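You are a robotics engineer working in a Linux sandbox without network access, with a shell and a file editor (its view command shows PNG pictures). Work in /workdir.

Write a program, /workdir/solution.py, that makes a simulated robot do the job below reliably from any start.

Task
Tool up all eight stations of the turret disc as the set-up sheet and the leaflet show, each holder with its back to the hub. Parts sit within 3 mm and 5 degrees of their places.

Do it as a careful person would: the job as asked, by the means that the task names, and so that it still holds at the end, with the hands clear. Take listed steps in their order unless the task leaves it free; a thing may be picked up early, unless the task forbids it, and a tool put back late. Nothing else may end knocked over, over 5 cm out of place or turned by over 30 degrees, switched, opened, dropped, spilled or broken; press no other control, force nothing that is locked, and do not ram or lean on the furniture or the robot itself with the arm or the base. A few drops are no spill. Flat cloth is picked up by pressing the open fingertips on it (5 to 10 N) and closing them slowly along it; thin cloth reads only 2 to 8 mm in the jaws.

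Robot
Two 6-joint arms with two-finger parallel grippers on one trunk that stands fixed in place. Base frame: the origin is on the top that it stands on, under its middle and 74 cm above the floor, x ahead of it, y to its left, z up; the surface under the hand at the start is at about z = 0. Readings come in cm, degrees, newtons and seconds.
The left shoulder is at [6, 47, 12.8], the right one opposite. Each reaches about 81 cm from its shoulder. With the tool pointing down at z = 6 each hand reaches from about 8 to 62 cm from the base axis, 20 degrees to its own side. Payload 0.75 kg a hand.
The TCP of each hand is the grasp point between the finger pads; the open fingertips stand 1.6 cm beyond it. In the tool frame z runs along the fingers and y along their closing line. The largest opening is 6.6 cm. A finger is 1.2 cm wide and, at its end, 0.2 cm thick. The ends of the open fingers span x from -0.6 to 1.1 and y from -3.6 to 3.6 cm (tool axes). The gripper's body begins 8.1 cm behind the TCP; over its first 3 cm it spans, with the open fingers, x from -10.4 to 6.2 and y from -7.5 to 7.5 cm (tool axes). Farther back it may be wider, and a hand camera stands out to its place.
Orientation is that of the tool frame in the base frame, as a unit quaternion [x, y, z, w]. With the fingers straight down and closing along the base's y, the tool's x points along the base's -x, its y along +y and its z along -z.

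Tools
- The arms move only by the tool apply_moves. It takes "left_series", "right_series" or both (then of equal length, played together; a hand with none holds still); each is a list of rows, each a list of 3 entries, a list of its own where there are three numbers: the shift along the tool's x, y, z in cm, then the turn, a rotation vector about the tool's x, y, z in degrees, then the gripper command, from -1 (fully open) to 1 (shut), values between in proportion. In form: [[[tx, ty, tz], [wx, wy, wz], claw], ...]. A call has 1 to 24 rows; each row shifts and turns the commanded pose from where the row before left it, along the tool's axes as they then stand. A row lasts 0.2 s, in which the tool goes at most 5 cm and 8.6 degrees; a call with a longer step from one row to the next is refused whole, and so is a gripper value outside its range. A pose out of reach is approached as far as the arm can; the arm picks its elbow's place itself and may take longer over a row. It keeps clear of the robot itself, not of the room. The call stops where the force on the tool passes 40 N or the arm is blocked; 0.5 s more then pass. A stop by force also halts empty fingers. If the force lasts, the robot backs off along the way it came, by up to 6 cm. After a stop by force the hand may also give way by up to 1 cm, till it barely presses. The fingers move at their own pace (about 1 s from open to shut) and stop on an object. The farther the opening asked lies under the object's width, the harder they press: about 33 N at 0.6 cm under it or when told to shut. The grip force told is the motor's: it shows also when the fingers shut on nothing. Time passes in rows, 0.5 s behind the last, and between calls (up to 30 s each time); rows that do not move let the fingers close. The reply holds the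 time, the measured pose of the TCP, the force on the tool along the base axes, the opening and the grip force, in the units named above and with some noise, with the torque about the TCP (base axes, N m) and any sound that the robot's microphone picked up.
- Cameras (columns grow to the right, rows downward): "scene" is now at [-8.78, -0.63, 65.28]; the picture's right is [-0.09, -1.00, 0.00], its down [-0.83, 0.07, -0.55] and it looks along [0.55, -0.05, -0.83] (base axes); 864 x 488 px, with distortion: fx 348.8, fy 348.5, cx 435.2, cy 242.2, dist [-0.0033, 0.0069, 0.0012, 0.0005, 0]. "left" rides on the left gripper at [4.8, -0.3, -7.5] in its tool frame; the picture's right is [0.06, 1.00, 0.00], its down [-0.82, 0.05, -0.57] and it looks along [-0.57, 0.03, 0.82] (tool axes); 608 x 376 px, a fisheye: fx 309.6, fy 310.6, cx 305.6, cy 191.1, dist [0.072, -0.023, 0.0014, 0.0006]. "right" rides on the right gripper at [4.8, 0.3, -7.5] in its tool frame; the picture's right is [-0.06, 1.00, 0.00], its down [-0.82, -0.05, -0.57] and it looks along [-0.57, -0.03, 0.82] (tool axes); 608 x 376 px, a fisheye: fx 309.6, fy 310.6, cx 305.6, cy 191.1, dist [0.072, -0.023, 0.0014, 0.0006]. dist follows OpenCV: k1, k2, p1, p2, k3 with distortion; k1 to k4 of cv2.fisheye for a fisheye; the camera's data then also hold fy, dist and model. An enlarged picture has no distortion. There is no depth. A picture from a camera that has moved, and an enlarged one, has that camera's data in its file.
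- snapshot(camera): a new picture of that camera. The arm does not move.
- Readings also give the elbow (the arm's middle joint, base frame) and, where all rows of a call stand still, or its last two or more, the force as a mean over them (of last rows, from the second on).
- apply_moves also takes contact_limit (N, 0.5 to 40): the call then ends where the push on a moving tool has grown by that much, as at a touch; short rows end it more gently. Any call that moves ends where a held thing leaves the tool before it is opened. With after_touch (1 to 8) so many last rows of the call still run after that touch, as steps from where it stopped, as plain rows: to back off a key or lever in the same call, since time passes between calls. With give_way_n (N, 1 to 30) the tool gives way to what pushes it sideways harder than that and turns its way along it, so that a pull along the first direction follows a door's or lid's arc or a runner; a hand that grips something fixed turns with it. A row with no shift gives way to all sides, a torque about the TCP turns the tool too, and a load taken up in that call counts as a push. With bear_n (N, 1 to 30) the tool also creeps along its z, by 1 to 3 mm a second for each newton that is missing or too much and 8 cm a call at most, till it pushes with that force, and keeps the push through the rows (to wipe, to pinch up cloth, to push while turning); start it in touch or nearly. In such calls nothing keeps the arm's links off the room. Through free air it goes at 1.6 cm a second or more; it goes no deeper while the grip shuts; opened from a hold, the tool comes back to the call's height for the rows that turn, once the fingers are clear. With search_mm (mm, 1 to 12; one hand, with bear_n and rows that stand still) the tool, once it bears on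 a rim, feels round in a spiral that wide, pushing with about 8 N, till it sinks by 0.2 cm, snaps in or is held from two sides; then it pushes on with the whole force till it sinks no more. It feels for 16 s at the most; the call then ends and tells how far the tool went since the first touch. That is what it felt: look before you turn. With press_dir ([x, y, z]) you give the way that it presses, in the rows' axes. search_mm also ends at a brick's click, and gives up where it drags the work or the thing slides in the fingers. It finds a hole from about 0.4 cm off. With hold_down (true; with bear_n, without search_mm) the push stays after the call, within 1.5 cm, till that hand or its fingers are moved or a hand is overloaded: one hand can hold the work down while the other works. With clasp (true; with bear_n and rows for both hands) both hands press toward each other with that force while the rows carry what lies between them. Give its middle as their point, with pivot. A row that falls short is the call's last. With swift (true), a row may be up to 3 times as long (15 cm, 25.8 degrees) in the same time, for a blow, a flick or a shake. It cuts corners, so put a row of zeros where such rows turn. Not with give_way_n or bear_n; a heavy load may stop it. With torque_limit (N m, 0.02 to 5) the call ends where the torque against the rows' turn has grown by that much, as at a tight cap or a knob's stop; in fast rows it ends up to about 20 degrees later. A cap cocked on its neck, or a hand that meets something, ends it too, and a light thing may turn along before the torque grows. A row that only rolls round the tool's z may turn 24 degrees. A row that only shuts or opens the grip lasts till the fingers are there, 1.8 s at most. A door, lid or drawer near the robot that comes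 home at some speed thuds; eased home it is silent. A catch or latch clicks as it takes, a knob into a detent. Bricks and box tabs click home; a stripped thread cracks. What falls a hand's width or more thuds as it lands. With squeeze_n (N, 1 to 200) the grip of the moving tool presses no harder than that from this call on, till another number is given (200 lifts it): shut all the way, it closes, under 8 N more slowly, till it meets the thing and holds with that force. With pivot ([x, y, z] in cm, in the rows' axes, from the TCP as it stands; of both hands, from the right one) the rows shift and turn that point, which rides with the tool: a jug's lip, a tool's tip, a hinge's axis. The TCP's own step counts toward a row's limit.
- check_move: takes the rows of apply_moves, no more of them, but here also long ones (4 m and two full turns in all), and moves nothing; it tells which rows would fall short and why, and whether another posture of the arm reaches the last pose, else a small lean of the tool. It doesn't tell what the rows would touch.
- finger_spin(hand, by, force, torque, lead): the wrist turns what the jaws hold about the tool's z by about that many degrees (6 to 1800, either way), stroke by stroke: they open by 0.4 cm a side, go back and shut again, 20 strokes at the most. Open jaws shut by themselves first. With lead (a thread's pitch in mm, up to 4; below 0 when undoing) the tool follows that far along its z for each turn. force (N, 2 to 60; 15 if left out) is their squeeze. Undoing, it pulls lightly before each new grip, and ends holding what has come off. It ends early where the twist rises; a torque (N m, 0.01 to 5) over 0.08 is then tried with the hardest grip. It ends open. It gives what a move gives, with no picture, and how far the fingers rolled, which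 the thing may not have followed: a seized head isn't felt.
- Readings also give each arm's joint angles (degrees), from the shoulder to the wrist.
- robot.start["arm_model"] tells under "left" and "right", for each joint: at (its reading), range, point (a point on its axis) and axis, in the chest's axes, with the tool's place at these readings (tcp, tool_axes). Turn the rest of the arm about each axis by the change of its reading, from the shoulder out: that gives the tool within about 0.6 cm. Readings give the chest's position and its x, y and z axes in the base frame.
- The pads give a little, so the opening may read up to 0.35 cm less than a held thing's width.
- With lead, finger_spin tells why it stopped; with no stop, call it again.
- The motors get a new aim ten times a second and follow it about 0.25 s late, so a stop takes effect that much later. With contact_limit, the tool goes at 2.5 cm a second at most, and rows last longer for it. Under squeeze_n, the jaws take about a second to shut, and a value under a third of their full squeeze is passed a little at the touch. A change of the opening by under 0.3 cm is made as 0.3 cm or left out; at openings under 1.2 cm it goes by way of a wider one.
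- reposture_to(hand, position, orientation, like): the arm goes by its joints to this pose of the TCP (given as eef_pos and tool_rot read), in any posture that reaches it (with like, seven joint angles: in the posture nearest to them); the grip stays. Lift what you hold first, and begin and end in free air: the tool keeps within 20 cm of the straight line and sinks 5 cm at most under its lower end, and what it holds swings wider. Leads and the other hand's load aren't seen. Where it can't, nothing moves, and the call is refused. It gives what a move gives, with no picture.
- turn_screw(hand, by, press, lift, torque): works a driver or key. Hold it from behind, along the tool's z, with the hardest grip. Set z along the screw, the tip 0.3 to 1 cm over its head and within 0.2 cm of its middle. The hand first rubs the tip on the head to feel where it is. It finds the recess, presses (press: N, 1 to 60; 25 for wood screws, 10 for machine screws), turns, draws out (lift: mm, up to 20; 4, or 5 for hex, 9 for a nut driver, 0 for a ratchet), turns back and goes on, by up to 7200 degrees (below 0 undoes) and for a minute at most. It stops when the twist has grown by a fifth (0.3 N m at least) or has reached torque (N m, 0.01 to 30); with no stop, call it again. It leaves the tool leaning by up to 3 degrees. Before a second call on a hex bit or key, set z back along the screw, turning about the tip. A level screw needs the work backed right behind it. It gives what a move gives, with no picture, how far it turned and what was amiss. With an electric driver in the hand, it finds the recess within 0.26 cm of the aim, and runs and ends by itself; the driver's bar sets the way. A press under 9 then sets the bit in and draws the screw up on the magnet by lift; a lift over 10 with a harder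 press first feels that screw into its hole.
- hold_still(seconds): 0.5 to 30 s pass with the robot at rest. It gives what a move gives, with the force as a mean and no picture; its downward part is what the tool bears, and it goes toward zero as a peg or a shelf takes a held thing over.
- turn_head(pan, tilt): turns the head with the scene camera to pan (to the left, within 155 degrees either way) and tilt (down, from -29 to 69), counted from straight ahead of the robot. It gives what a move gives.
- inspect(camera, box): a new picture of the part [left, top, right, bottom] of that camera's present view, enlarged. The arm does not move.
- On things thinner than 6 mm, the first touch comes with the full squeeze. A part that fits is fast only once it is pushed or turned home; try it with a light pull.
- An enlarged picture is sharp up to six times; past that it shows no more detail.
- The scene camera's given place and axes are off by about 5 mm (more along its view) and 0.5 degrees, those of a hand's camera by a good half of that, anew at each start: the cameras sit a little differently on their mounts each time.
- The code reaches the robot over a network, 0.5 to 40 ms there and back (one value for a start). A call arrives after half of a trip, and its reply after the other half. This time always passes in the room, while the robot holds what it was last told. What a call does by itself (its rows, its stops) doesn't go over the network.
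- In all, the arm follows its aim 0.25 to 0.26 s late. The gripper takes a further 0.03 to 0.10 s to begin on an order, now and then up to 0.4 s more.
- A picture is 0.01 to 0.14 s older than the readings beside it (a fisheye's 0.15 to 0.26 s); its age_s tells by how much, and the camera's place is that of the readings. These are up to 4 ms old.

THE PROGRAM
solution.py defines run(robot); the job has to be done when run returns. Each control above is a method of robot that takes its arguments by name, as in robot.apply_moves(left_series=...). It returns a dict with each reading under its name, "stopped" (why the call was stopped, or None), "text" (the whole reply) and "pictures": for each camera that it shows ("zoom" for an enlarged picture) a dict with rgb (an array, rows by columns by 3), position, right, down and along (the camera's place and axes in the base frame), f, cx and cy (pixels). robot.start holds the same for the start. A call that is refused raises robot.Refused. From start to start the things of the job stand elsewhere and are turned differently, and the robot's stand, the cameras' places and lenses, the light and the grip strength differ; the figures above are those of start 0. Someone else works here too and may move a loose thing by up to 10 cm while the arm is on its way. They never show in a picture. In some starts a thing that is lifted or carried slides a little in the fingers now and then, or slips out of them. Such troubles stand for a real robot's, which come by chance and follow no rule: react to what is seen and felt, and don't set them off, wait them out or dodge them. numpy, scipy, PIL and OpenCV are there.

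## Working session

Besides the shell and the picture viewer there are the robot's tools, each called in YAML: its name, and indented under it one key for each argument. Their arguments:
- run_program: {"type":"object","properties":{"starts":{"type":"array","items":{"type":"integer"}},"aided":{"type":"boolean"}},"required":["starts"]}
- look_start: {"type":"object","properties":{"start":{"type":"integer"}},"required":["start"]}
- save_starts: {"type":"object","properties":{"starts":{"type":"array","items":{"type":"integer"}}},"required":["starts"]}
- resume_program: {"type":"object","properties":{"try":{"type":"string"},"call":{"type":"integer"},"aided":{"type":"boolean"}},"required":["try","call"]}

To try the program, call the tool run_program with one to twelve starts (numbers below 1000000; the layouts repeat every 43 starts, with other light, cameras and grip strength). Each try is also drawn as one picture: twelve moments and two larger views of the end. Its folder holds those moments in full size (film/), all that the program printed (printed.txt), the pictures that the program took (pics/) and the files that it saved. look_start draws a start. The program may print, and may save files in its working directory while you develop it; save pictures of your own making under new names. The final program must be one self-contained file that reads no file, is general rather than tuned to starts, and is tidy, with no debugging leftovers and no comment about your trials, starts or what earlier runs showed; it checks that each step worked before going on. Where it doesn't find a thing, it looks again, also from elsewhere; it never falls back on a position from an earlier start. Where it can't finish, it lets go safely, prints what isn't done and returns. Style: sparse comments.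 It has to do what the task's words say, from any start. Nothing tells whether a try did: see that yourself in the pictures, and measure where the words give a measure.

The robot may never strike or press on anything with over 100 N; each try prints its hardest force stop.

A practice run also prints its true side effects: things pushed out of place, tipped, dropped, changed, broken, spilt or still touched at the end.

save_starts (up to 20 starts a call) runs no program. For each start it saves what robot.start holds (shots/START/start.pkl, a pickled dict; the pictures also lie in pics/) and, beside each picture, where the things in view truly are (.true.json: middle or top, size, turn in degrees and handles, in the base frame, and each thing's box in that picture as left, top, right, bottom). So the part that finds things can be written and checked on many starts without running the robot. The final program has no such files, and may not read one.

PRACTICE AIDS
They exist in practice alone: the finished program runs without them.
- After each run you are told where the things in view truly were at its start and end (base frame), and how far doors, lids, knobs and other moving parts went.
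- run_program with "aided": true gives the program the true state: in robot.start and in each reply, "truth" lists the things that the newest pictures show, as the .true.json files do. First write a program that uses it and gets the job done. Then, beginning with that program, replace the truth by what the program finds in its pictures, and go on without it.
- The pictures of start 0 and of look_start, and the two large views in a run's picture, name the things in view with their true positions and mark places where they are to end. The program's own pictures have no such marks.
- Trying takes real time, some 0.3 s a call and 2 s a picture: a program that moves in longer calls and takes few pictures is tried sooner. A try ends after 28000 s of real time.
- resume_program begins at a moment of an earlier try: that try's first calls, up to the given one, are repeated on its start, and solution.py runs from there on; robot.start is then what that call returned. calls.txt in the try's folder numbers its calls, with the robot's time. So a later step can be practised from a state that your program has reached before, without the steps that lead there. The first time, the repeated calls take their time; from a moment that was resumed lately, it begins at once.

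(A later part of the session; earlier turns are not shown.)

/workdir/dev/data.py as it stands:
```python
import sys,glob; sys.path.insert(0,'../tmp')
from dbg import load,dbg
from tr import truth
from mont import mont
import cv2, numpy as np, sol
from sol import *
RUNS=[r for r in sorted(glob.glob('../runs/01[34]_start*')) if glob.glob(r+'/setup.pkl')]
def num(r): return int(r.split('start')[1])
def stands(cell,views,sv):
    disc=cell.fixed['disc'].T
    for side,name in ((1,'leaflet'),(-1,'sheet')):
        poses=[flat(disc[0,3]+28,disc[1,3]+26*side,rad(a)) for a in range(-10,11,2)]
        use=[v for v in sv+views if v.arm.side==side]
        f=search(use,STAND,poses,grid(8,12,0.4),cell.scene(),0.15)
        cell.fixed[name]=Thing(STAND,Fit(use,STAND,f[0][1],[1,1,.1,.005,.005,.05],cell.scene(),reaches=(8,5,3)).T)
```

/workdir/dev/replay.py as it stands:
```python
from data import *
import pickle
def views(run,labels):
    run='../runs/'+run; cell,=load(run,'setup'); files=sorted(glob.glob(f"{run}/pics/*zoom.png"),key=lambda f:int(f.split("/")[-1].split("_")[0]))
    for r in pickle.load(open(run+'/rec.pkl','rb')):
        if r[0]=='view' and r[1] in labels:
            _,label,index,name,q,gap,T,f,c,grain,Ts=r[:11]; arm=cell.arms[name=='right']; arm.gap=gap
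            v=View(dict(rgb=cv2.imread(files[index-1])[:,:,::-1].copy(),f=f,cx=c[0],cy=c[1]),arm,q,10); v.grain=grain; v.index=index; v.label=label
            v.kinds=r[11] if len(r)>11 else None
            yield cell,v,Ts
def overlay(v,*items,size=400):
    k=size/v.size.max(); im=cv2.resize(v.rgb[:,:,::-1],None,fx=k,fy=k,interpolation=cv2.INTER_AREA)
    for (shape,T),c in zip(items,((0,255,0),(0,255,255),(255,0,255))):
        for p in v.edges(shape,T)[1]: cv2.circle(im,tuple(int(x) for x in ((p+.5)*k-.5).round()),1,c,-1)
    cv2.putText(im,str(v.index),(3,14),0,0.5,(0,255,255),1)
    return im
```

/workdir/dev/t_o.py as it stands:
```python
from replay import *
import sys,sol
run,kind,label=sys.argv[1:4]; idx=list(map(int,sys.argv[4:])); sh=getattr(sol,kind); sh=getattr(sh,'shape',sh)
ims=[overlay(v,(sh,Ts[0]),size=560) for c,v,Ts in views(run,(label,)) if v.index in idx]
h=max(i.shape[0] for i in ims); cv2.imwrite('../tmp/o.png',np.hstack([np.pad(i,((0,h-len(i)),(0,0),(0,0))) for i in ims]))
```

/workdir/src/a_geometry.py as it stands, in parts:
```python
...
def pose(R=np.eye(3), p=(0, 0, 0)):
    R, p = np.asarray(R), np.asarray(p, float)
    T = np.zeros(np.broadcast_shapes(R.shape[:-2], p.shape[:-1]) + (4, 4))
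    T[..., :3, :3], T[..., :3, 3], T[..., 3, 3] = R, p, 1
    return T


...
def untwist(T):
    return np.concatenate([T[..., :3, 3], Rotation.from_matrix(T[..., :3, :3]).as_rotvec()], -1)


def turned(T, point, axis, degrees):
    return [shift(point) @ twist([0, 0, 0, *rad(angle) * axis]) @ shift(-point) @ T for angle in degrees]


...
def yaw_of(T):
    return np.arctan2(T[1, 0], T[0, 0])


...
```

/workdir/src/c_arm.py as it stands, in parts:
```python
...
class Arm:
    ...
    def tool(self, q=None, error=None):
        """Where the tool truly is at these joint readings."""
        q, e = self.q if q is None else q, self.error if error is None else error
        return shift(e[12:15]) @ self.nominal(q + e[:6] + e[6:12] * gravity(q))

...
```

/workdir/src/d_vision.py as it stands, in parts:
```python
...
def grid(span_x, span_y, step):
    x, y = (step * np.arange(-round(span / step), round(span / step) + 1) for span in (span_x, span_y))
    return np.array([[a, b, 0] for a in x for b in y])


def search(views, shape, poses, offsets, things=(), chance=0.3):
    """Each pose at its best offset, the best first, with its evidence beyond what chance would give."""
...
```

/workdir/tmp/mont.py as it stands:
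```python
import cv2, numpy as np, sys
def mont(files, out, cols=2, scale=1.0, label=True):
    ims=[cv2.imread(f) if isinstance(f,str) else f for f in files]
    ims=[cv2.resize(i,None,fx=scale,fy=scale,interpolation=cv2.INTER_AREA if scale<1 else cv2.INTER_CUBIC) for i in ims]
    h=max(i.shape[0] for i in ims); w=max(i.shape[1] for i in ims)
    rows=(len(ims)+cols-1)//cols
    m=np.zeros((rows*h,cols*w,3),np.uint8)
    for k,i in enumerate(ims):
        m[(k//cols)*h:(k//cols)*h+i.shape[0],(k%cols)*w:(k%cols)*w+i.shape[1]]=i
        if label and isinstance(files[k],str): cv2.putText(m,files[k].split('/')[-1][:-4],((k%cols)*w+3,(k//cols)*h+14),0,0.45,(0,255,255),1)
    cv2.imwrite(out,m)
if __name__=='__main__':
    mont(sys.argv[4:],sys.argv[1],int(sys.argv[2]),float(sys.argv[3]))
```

```bash
cd /workdir/dev && export OPENBLAS_NUM_THREADS=1 && python3 t_o.py 027_start5 BLACK held 50 && cp ../tmp/o.png ../tmp/a.png && python3 t_o.py 027_start5 BLACK loose 51 && python3 ../tmp/mont.py ../tmp/m.png 2 1 ../tmp/a.png ../tmp/o.png; grep -n 'sight\|cal rms' ../runs/027_start5/log.txt | cut -c1-150 | tail -32
```

```text
3:[  23 c13 p2]   sight disc 0.68 348 [-0.4   0.35  0.17  0.02 -0.03 -0.01]
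4:[  23 c13 p2]   cal rms 0.19 [36.6  -0.8  -0.02]
5:[  26 c16 p3]   sight disc 0.72 313 [ 0.21 -0.01  0.18 -0.   -0.01  0.01]
6:[  26 c16 p3]   cal rms 0.23 [36.46 -0.88 -0.02]
7:[  34 c20 p4]   sight disc 0.71 414 [-0.14  0.14 -0.08  0.01 -0.    0.  ]
8:[  34 c20 p4]   cal rms 0.26 [36.45 -0.98 -0.02]
9:[  37 c23 p5]   sight disc 0.72 378 [-0.11  0.09 -0.07  0.    0.    0.01]
10:[  37 c23 p5]   cal rms 0.36 [36.49 -0.93 -0.01]
12:[  40 c26 p6]   sight holder rack 0.51 210 [ 0.63  0.01  0.04 -0.    0.   -0.01]
13:[  40 c26 p6]   cal rms 0.33 [36.49 -0.92 -0.01 35.11 28.09 -0.01]
18:[  51 c38 p10]   sight disc 0.75 284 [ 0.18 -0.04 -0.1   0.   -0.01 -0.  ]
19:[  51 c38 p10]   sight holder rack 0.63 116 [ 0.02  0.04 -0.11  0.   -0.01 -0.  ]
22:[  57 c44 p12]   sight disc 0.7 237 [ 0.28  0.01 -0.05  0.01 -0.01 -0.  ]
25:[  64 c50 p14]   sight holder rack 0.46 107 [ 0.12 -0.15 -0.01  0.01  0.   -0.  ]
27:[  67 c53 p15]   sight holder rack 0.63 115 [ 0.18  0.16 -0.01  0.02 -0.01 -0.01]
28:[  67 c53 p15]   cal rms 0.37 [36.43 -0.88 -0.02 35.09 28.14 -0.02]
30:[  81 c64 p18]   sight disc 0.57 402 [-2.4   4.31  0.8   0.1   0.08  0.  ]
31:[  81 c64 p18]   cal rms 0.36 [36.83 -0.7  -0.01 35.27 28.31 -0.01]
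32:[  92 c68 p19]   sight disc 0.62 323 [-0.12  0.06 -0.11  0.02  0.02 -0.01]
33:[  92 c68 p19]   cal rms 0.35 [37.18 -0.66 -0.01 35.41 28.34 -0.01]
34:[  96 c71 p20]   sight disc 0.66 303 [-0.09  0.09  0.39  0.01 -0.01 -0.  ]
35:[  96 c71 p20]   cal rms 0.35 [37.34 -0.6  -0.   35.47 28.4  -0.  ]
36:[ 106 c75 p21]   sight disc 0.61 330 [-0.13  0.2   0.04  0.01  0.   -0.01]
37:[ 106 c75 p21]   cal rms 0.36 [37.41 -0.52 -0.   35.5  28.48 -0.  ]
38:[ 114 c79 p22]   sight disc 0.6 435 [-0.48  0.03 -0.07  0.   -0.    0.  ]
39:[ 114 c79 p22]   cal rms 0.4 [37.44 -0.5  -0.   35.51 28.49 -0.  ]
40:[ 117 c82 p23]   sight tool rack 0.65 138 [-0.63 -0.15 -0.16 -0.    0.01 -0.01]
41:[ 117 c82 p23]   cal rms 0.39 [ 37.45  -0.5   -0.    35.51  28.49  -0.    33.88 -31.63  -0.01]
46:[ 128 c94 p27]   sight disc 0.62 454 [-0.22 -0.16  0.07  0.01  0.01 -0.  ]
47:[ 128 c94 p27]   sight tool rack 0.58 98 [0.37 0.21 0.09 0.01 0.   0.01]
50:[ 134 c100 p29]   sight disc 0.67 334 [-0.27 -0.37 -0.01  0.01  0.01  0.  ]
54:[ 149 c110 p32]   cal rms 0.51 [ 37.08  -0.65  -0.01  35.37  28.35  -0.01  33.72 -31.51  -0.01]
```

View /workdir/tmp/m.png

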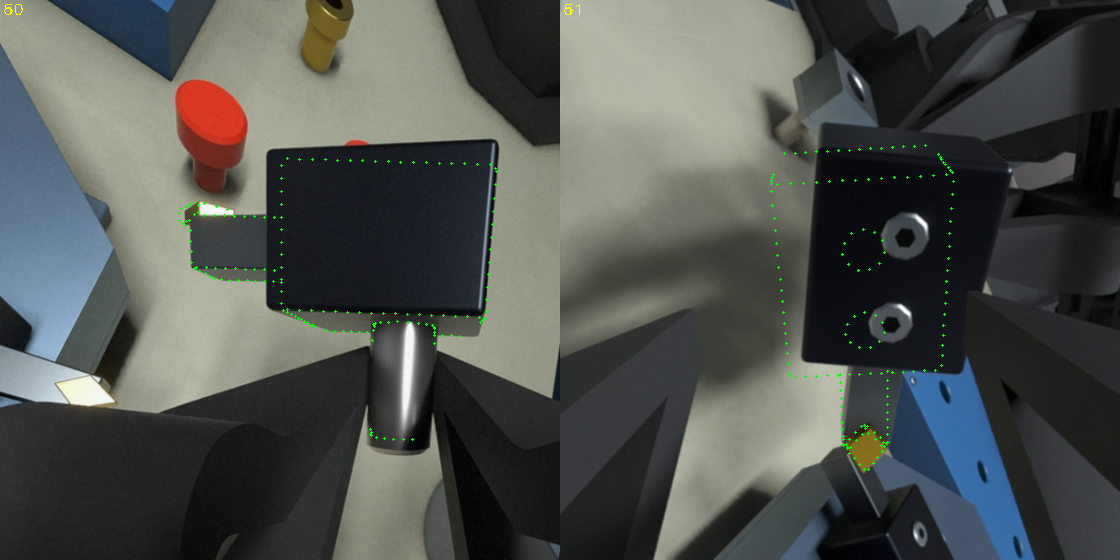

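```bash
cd /workdir && for l in loose held; do echo $l; cat runs/02[3-7]*/log.txt | grep "see $l" | awk '{for(i=1;i<=NF;i++){if($i=="true")k=$(i+1); if($i=="see")s=$(i+2)"/"$(i+3)}; a[k]=a[k]" "s} END{for(k in a)print k,a[k]}'; done; echo seat; cat runs/02[3-7]*/log.txt | grep "  seat" | awk '{for(i=1;i<=NF;i++){if($i=="true")k=$(i+1); if($i=="seat")s=$(i+1)"/"$(i+2)}; a[k]=a[k]" "s} END{for(k in a)print k,a[k]}'
cat > dev/t_wide.py <<'E'
from replay import *
import time
for c,v,Ts in views('027_start5',('held',)):
    if v.index not in (49,50,52,53,61): continue
    sh=BLACK.shape; tool=v.arm.tool(v.q); T=Ts[0]; t0=time.time()
    guesses=[g for s in range(-40,41,8) for g in turned(T@pose(rz(rad(s))),tool[:3,3],tool[:3,1],range(-32,33,4))]
    S=search([v],sh,guesses,grid(1.2,1.2,0.15)@tool[:3,[0,2,1]].T,[])[:8]; t1=time.time()
    print(v.index,round(t1-t0,1))
    for w,s in S:
        f=Fit([v],sh,s,[0.3,0.1,0.3,0.04,0.12,0.04],[],tool); print('   ',round(w,1),round(f.score,2),f.count,round(f.worth,1),deg(untwist(inv(T)@f.T)[3:]).round(),round(deg(np.arccos(f.T[2,2]))),round(deg(yaw_of(f.T))))
    print(time.time()-t1)
E
cd dev; OPENBLAS_NUM_THREADS=1 python3 t_wide.py
```

```text
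loose
gold  0.6/29
red  0.74/90 0.82/81
long  0.6/40
silve  0.65/161 0.79/139 0.56/160 0.76/142 0.7/170
thick  0.58/43
black  0.71/168 0.73/143 0.69/178 0.71/165 0.54/169 0.78/142 0.66/162 0.67/170 0.77/143 0.64/167 0.75/149 0.73/139 0.59/114 0.23/154 0.25/165 0.7/161 0.23/152 0.21/171 0.19/148 0.22/147 0.18/195 0.2/192 0.18/161 0.21/189
brass  0.67/116 0.76/96
held
  0.73/88 0.75/77 0.77/77 0.68/83 0.73/90 0.74/109 0.77/109 0.71/130 0.72/131 0.69/135 0.67/135 0.52/149 0.64/146 0.72/126 0.75/126 0.64/135 0.69/134 0.76/119 0.75/119 0.76/113 0.49/161 0.5/163 0.47/163 0.54/163 0.57/161 0.69/158 0.69/159 0.71/157 0.71/159
gold  0.39/17 0.43/19
red  0.71/69 0.69/71 0.78/52 0.8/57
long  0.27/27 0.43/27
silve  0.66/128 0.69/127 0.67/113 0.63/124 0.68/144 0.64/143
thick  0.42/42 0.42/43
black  0.66/135 0.64/136 0.76/120 0.75/118 0.77/116 0.77/122 0.8/110 0.8/111 0.76/110 0.73/111 0.46/33 0.52/34 0.53/35 0.78/136 0.68/136 0.53/154 0.52/157 0.31/145 0.32/148 0.32/148 0.32/145 0.32/148 0.37/117 0.35/115 0.36/115 0.36/115 0.35/113 0.35/112 0.35/109 0.35/108 0.34/119 0.34/120
brass  0.66/102 0.64/102 0.79/74 0.74/74
seat
gold  0.43/23
red  0.62/90 0.83/79
silve  0.62/165 0.73/139 0.56/137 0.57/144 0.65/167
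thick  0.26/83
black  0.81/130 0.75/146 0.73/139 0.71/152 0.77/143 0.72/142 0.77/141 0.78/149 0.77/139 0.69/163
brass  0.68/102 0.76/89 0.09/81
49 0.2
    22.2 0.79 154 22.6 [-1. -1. -9.] 116 130
    21.5 0.79 154 22.6 [-1. -1. -9.] 116 130
    21.0 0.79 153 22.4 [-1. -1. -9.] 116 130
    19.8 0.65 153 17.3 [ -1.  -1. -12.] 116 131
    18.8 0.66 161 18.6 [ -1.  -1. -12.] 116 131
    18.1 0.47 154 10.5 [-0.  1. -0.] 116 128
    17.9 0.66 161 18.6 [ -1.  -1. -12.] 116 131
    17.1 0.48 154 10.9 [-0.  1. -1.] 117 128
0.05426335334777832
50 0.2
    22.2 0.8 154 23.1 [-0. -1. -8.] 75 8
    21.3 0.8 155 23.1 [-1. -1. -8.] 75 8
    21.0 0.8 154 23.1 [-0. -1. -8.] 75 8
    18.9 0.66 170 19.6 [ -1.  -2. -12.] 74 5
    18.8 0.58 166 15.8 [  1.  -1. -12.] 76 6
    18.7 0.48 157 11.1 [-1.  1. -1.] 76 12
    17.7 0.49 162 11.6 [ 1.  2. -2.] 77 13
    17.2 0.8 154 23.0 [-0. -1. -8.] 75 8
0.054398536682128906
52 0.2
    19.1 0.61 145 14.9 [  4.   1. -26.] 56 -14
    18.8 0.76 126 17.6 [  4.   2. -29.] 56 -18
    17.7 0.74 129 17.4 [  4.   2. -27.] 56 -15
    16.7 0.76 122 17.0 [  4.   2. -29.] 56 -18
    15.4 0.77 128 18.2 [  4.   2. -28.] 56 -16
    15.0 0.41 176 9.1 [ -1.  -0. -25.] 51 -15
    14.6 0.76 121 16.9 [  4.   2. -29.] 57 -18
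    14.5 0.45 156 9.9 [ -2.  -0. -29.] 51 -20
0.050595998764038086
53 0.2
    17.8 0.5 133 10.1 [  4.   1. -29.] 45 -24
    16.9 0.6 136 13.7 [  5.   2. -26.] 47 -20
    16.3 0.73 120 15.8 [  6.   2. -29.] 47 -22
    15.7 0.71 124 15.9 [  6.   2. -27.] 47 -21
    15.7 0.71 124 15.9 [  6.   2. -27.] 47 -21
    14.7 0.68 120 14.4 [  6.   2. -30.] 47 -23
    14.1 0.72 122 15.8 [  6.   2. -27.] 47 -21
    13.4 0.44 124 7.6 [  4.   2. -38.] 45 -32
0.0503232479095459
61 0.2
    15.9 0.72 120 15.7 [  0.   1. -29.] 47 -22
    15.4 0.69 119 14.6 [  1.   1. -30.] 47 -23
    15.3 0.71 124 15.8 [  0.   1. -28.] 47 -21
    14.8 0.62 127 13.3 [  0.   1. -26.] 47 -20
    14.2 0.71 122 15.6 [  1.   1. -28.] 47 -21
    13.2 0.68 120 14.4 [  1.   1. -30.] 48 -23
    12.8 0.43 151 8.6 [ -4.  -2. -30.] 42 -25
    11.8 0.71 122 15.6 [  1.   1. -28.] 47 -21
0.05357098579406738
```

```bash
cd /workdir && cat runs/02[5-7]*/log.txt | grep glide | tr -d '[]' | awk '{m=sqrt($6^2+$7^2+$8^2); b=int(m/0.1); if(b>9)b=9; h[$5" "b]++} END{for(k in h)print k,h[k]}' | sort -n | awk '{a[$1]=a[$1]" "$2":"$3} END{for(k in a)print k,a[k]}' | sort -n; grep -h slide runs/027_start30/log.txt | head -30 | cut -c1-130
```

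```text
0  0:25 1:16 2:4 3:1 9:1
0.3  0:6 1:13 2:6 3:2 4:1
0.5  0:12 1:6 9:1
0.6  1:8 3:2 4:2 6:1
0.65  0:3 1:7 2:4 3:1
1  0:5 1:6 2:1 3:3
1.4  0:11 1:7 9:1
2.6  0:12 1:6 9:1
3.6  0:10 1:9
[ 204 c130 p35]    slide 0 1 [-0.05  0.06 -2.16] [ 0.41  0.22 -0.01] [ 1.2 -1.  -9.5]
[ 205 c131 p35]    slide 0 1 [-0.07  0.11 -1.49] [ 0.29  0.03 -0.1 ] [  0.2  -0.8 -10.7]
[ 206 c132 p35]    slide 0 1 [-0.08  0.08 -0.81] [ 0.24  0.19 -0.08] [  0.7  -1.3 -12.1]
[ 207 c133 p35]    slide 0 1 [-0.08  0.09 -0.17] [ 0.21  0.23 -0.06] [  0.3  -1.7 -10.4]
[ 208 c134 p35]    slide 0 1 [-0.08  0.04  0.01] [ 0.2   0.24 -0.08] [  0.2  -1.  -11.3]
[ 225 c150 p37]    slide 0 1 [0.14 0.15 2.55] [ 0.28 -0.   -0.28] [ 1.7 -1.3 -0.4]
[ 226 c151 p37]    slide 0 1 [0.08 0.14 1.84] [ 0.2  0.2 -0.1] [ 1.2 -0.4 -0.5]
[ 227 c152 p37]    slide 0 1 [0.11 0.12 1.12] [ 0.21  0.18 -0.02] [ 2.6 -0.6  0.7]
[ 228 c153 p37]    slide 0 1 [0.08 0.14 0.38] [0.07 0.22 0.06] [ 1.7 -0.3  0.2]
[ 229 c154 p37]    slide 0 1 [0.12 0.1  0.12] [0.08 0.22 0.08] [ 3.8 -4.4 10. ]
[ 230 c155 p37]    slide 0 1 [0.11 0.1  0.14] [ 0.13  0.11 -0.03] [ 7.8 -9.5 -4. ]
[ 231 c156 p37]    slide 4 1 [0.1  0.1  0.13] [ 0.08 -0.04 -0.02] [ 8.3 -9.  -1.7]
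[ 232 c157 p37]    slide 8 1 [0.1  0.1  0.11] [-0.08  0.02  0.09] [-2.2  3.2 10.3]
[ 251 c175 p39]    slide 0 1 [-0.05  0.01 -2.17] [ 0.12  0.19 -0.11] [  0.1   0.3 -10.9]
[ 252 c176 p39]    slide 0 1 [-0.05 -0.02 -1.49] [ 0.08  0.21 -0.19] [  1.6  -0.2 -10. ]
[ 253 c177 p39]    slide 0 1 [-0.04  0.07 -0.79] [-0.04  0.14 -0.26] [  0.8  -1.5 -11.1]
[ 254 c178 p39]    slide 0 1 [-0.06 -0.   -0.1 ] [ 0.18  0.28 -0.2 ] [  1.7  -0.4 -10.9]
[ 255 c179 p39]    slide 0 1 [ 0.1  -0.01  0.13] [-0.06 -0.11  0.  ] [ 0.5 -0.6 -8.7]
[ 272 c195 p41]    slide 0 1 [0.09 0.1  2.77] [-0.05  0.03 -0.05] [ 2.1 -1.7  3.7]
[ 274 c196 p41]    slide 0 1 [0.12 0.12 2.14] [-0.03  0.02  0.13] [ 1.4 -0.3  0. ]
[ 275 c197 p41]    slide 0 1 [0.08 0.09 1.45] [0.11 0.02 0.29] [0.8 0.6 1.4]
[ 276 c198 p41]    slide 0 1 [0.09 0.09 0.74] [0.12 0.01 0.37] [ 0.6  1.  -0.2]
[ 277 c199 p41]    slide 0 1 [0.06 0.09 0.08] [ 0.13 -0.    0.44] [0.6 0.3 3. ]
[ 354 c259 p48]    slide 0 1 [-0.06  0.07  2.57] [ 0.14 -0.07  0.03] [ 1.5  1.9 -1.2]
[ 355 c260 p48]    slide 0 1 [-0.06  0.05  1.91] [ 0.14 -0.07  0.02] [ 1.4  2.4 -1. ]
[ 356 c261 p48]    slide 0 1 [-0.04  0.08  1.4 ] [ 0.22 -0.1  -0.12] [-0.1 -0.5 -1.4]
[ 357 c262 p48]    slide 0 1 [-0.07  0.05  0.74] [ 0.24 -0.11 -0.03] [ 0.6  0.1 -1.8]
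[ 358 c263 p48]    slide 0 1 [-0.07  0.06  0.18] [ 0.22 -0.1  -0.14] [-0.8 -0.6 -1.7]
[ 359 c264 p48]    slide 0 1 [-0.06  0.06  0.13] [ 0.17 -0.08  0.09] [-11.   -9.8  -5.2]
[ 360 c265 p48]    slide 4 1 [-0.03  0.07  0.13] [0.17 0.13 0.29] [-9.6 -9.   0.1]
```

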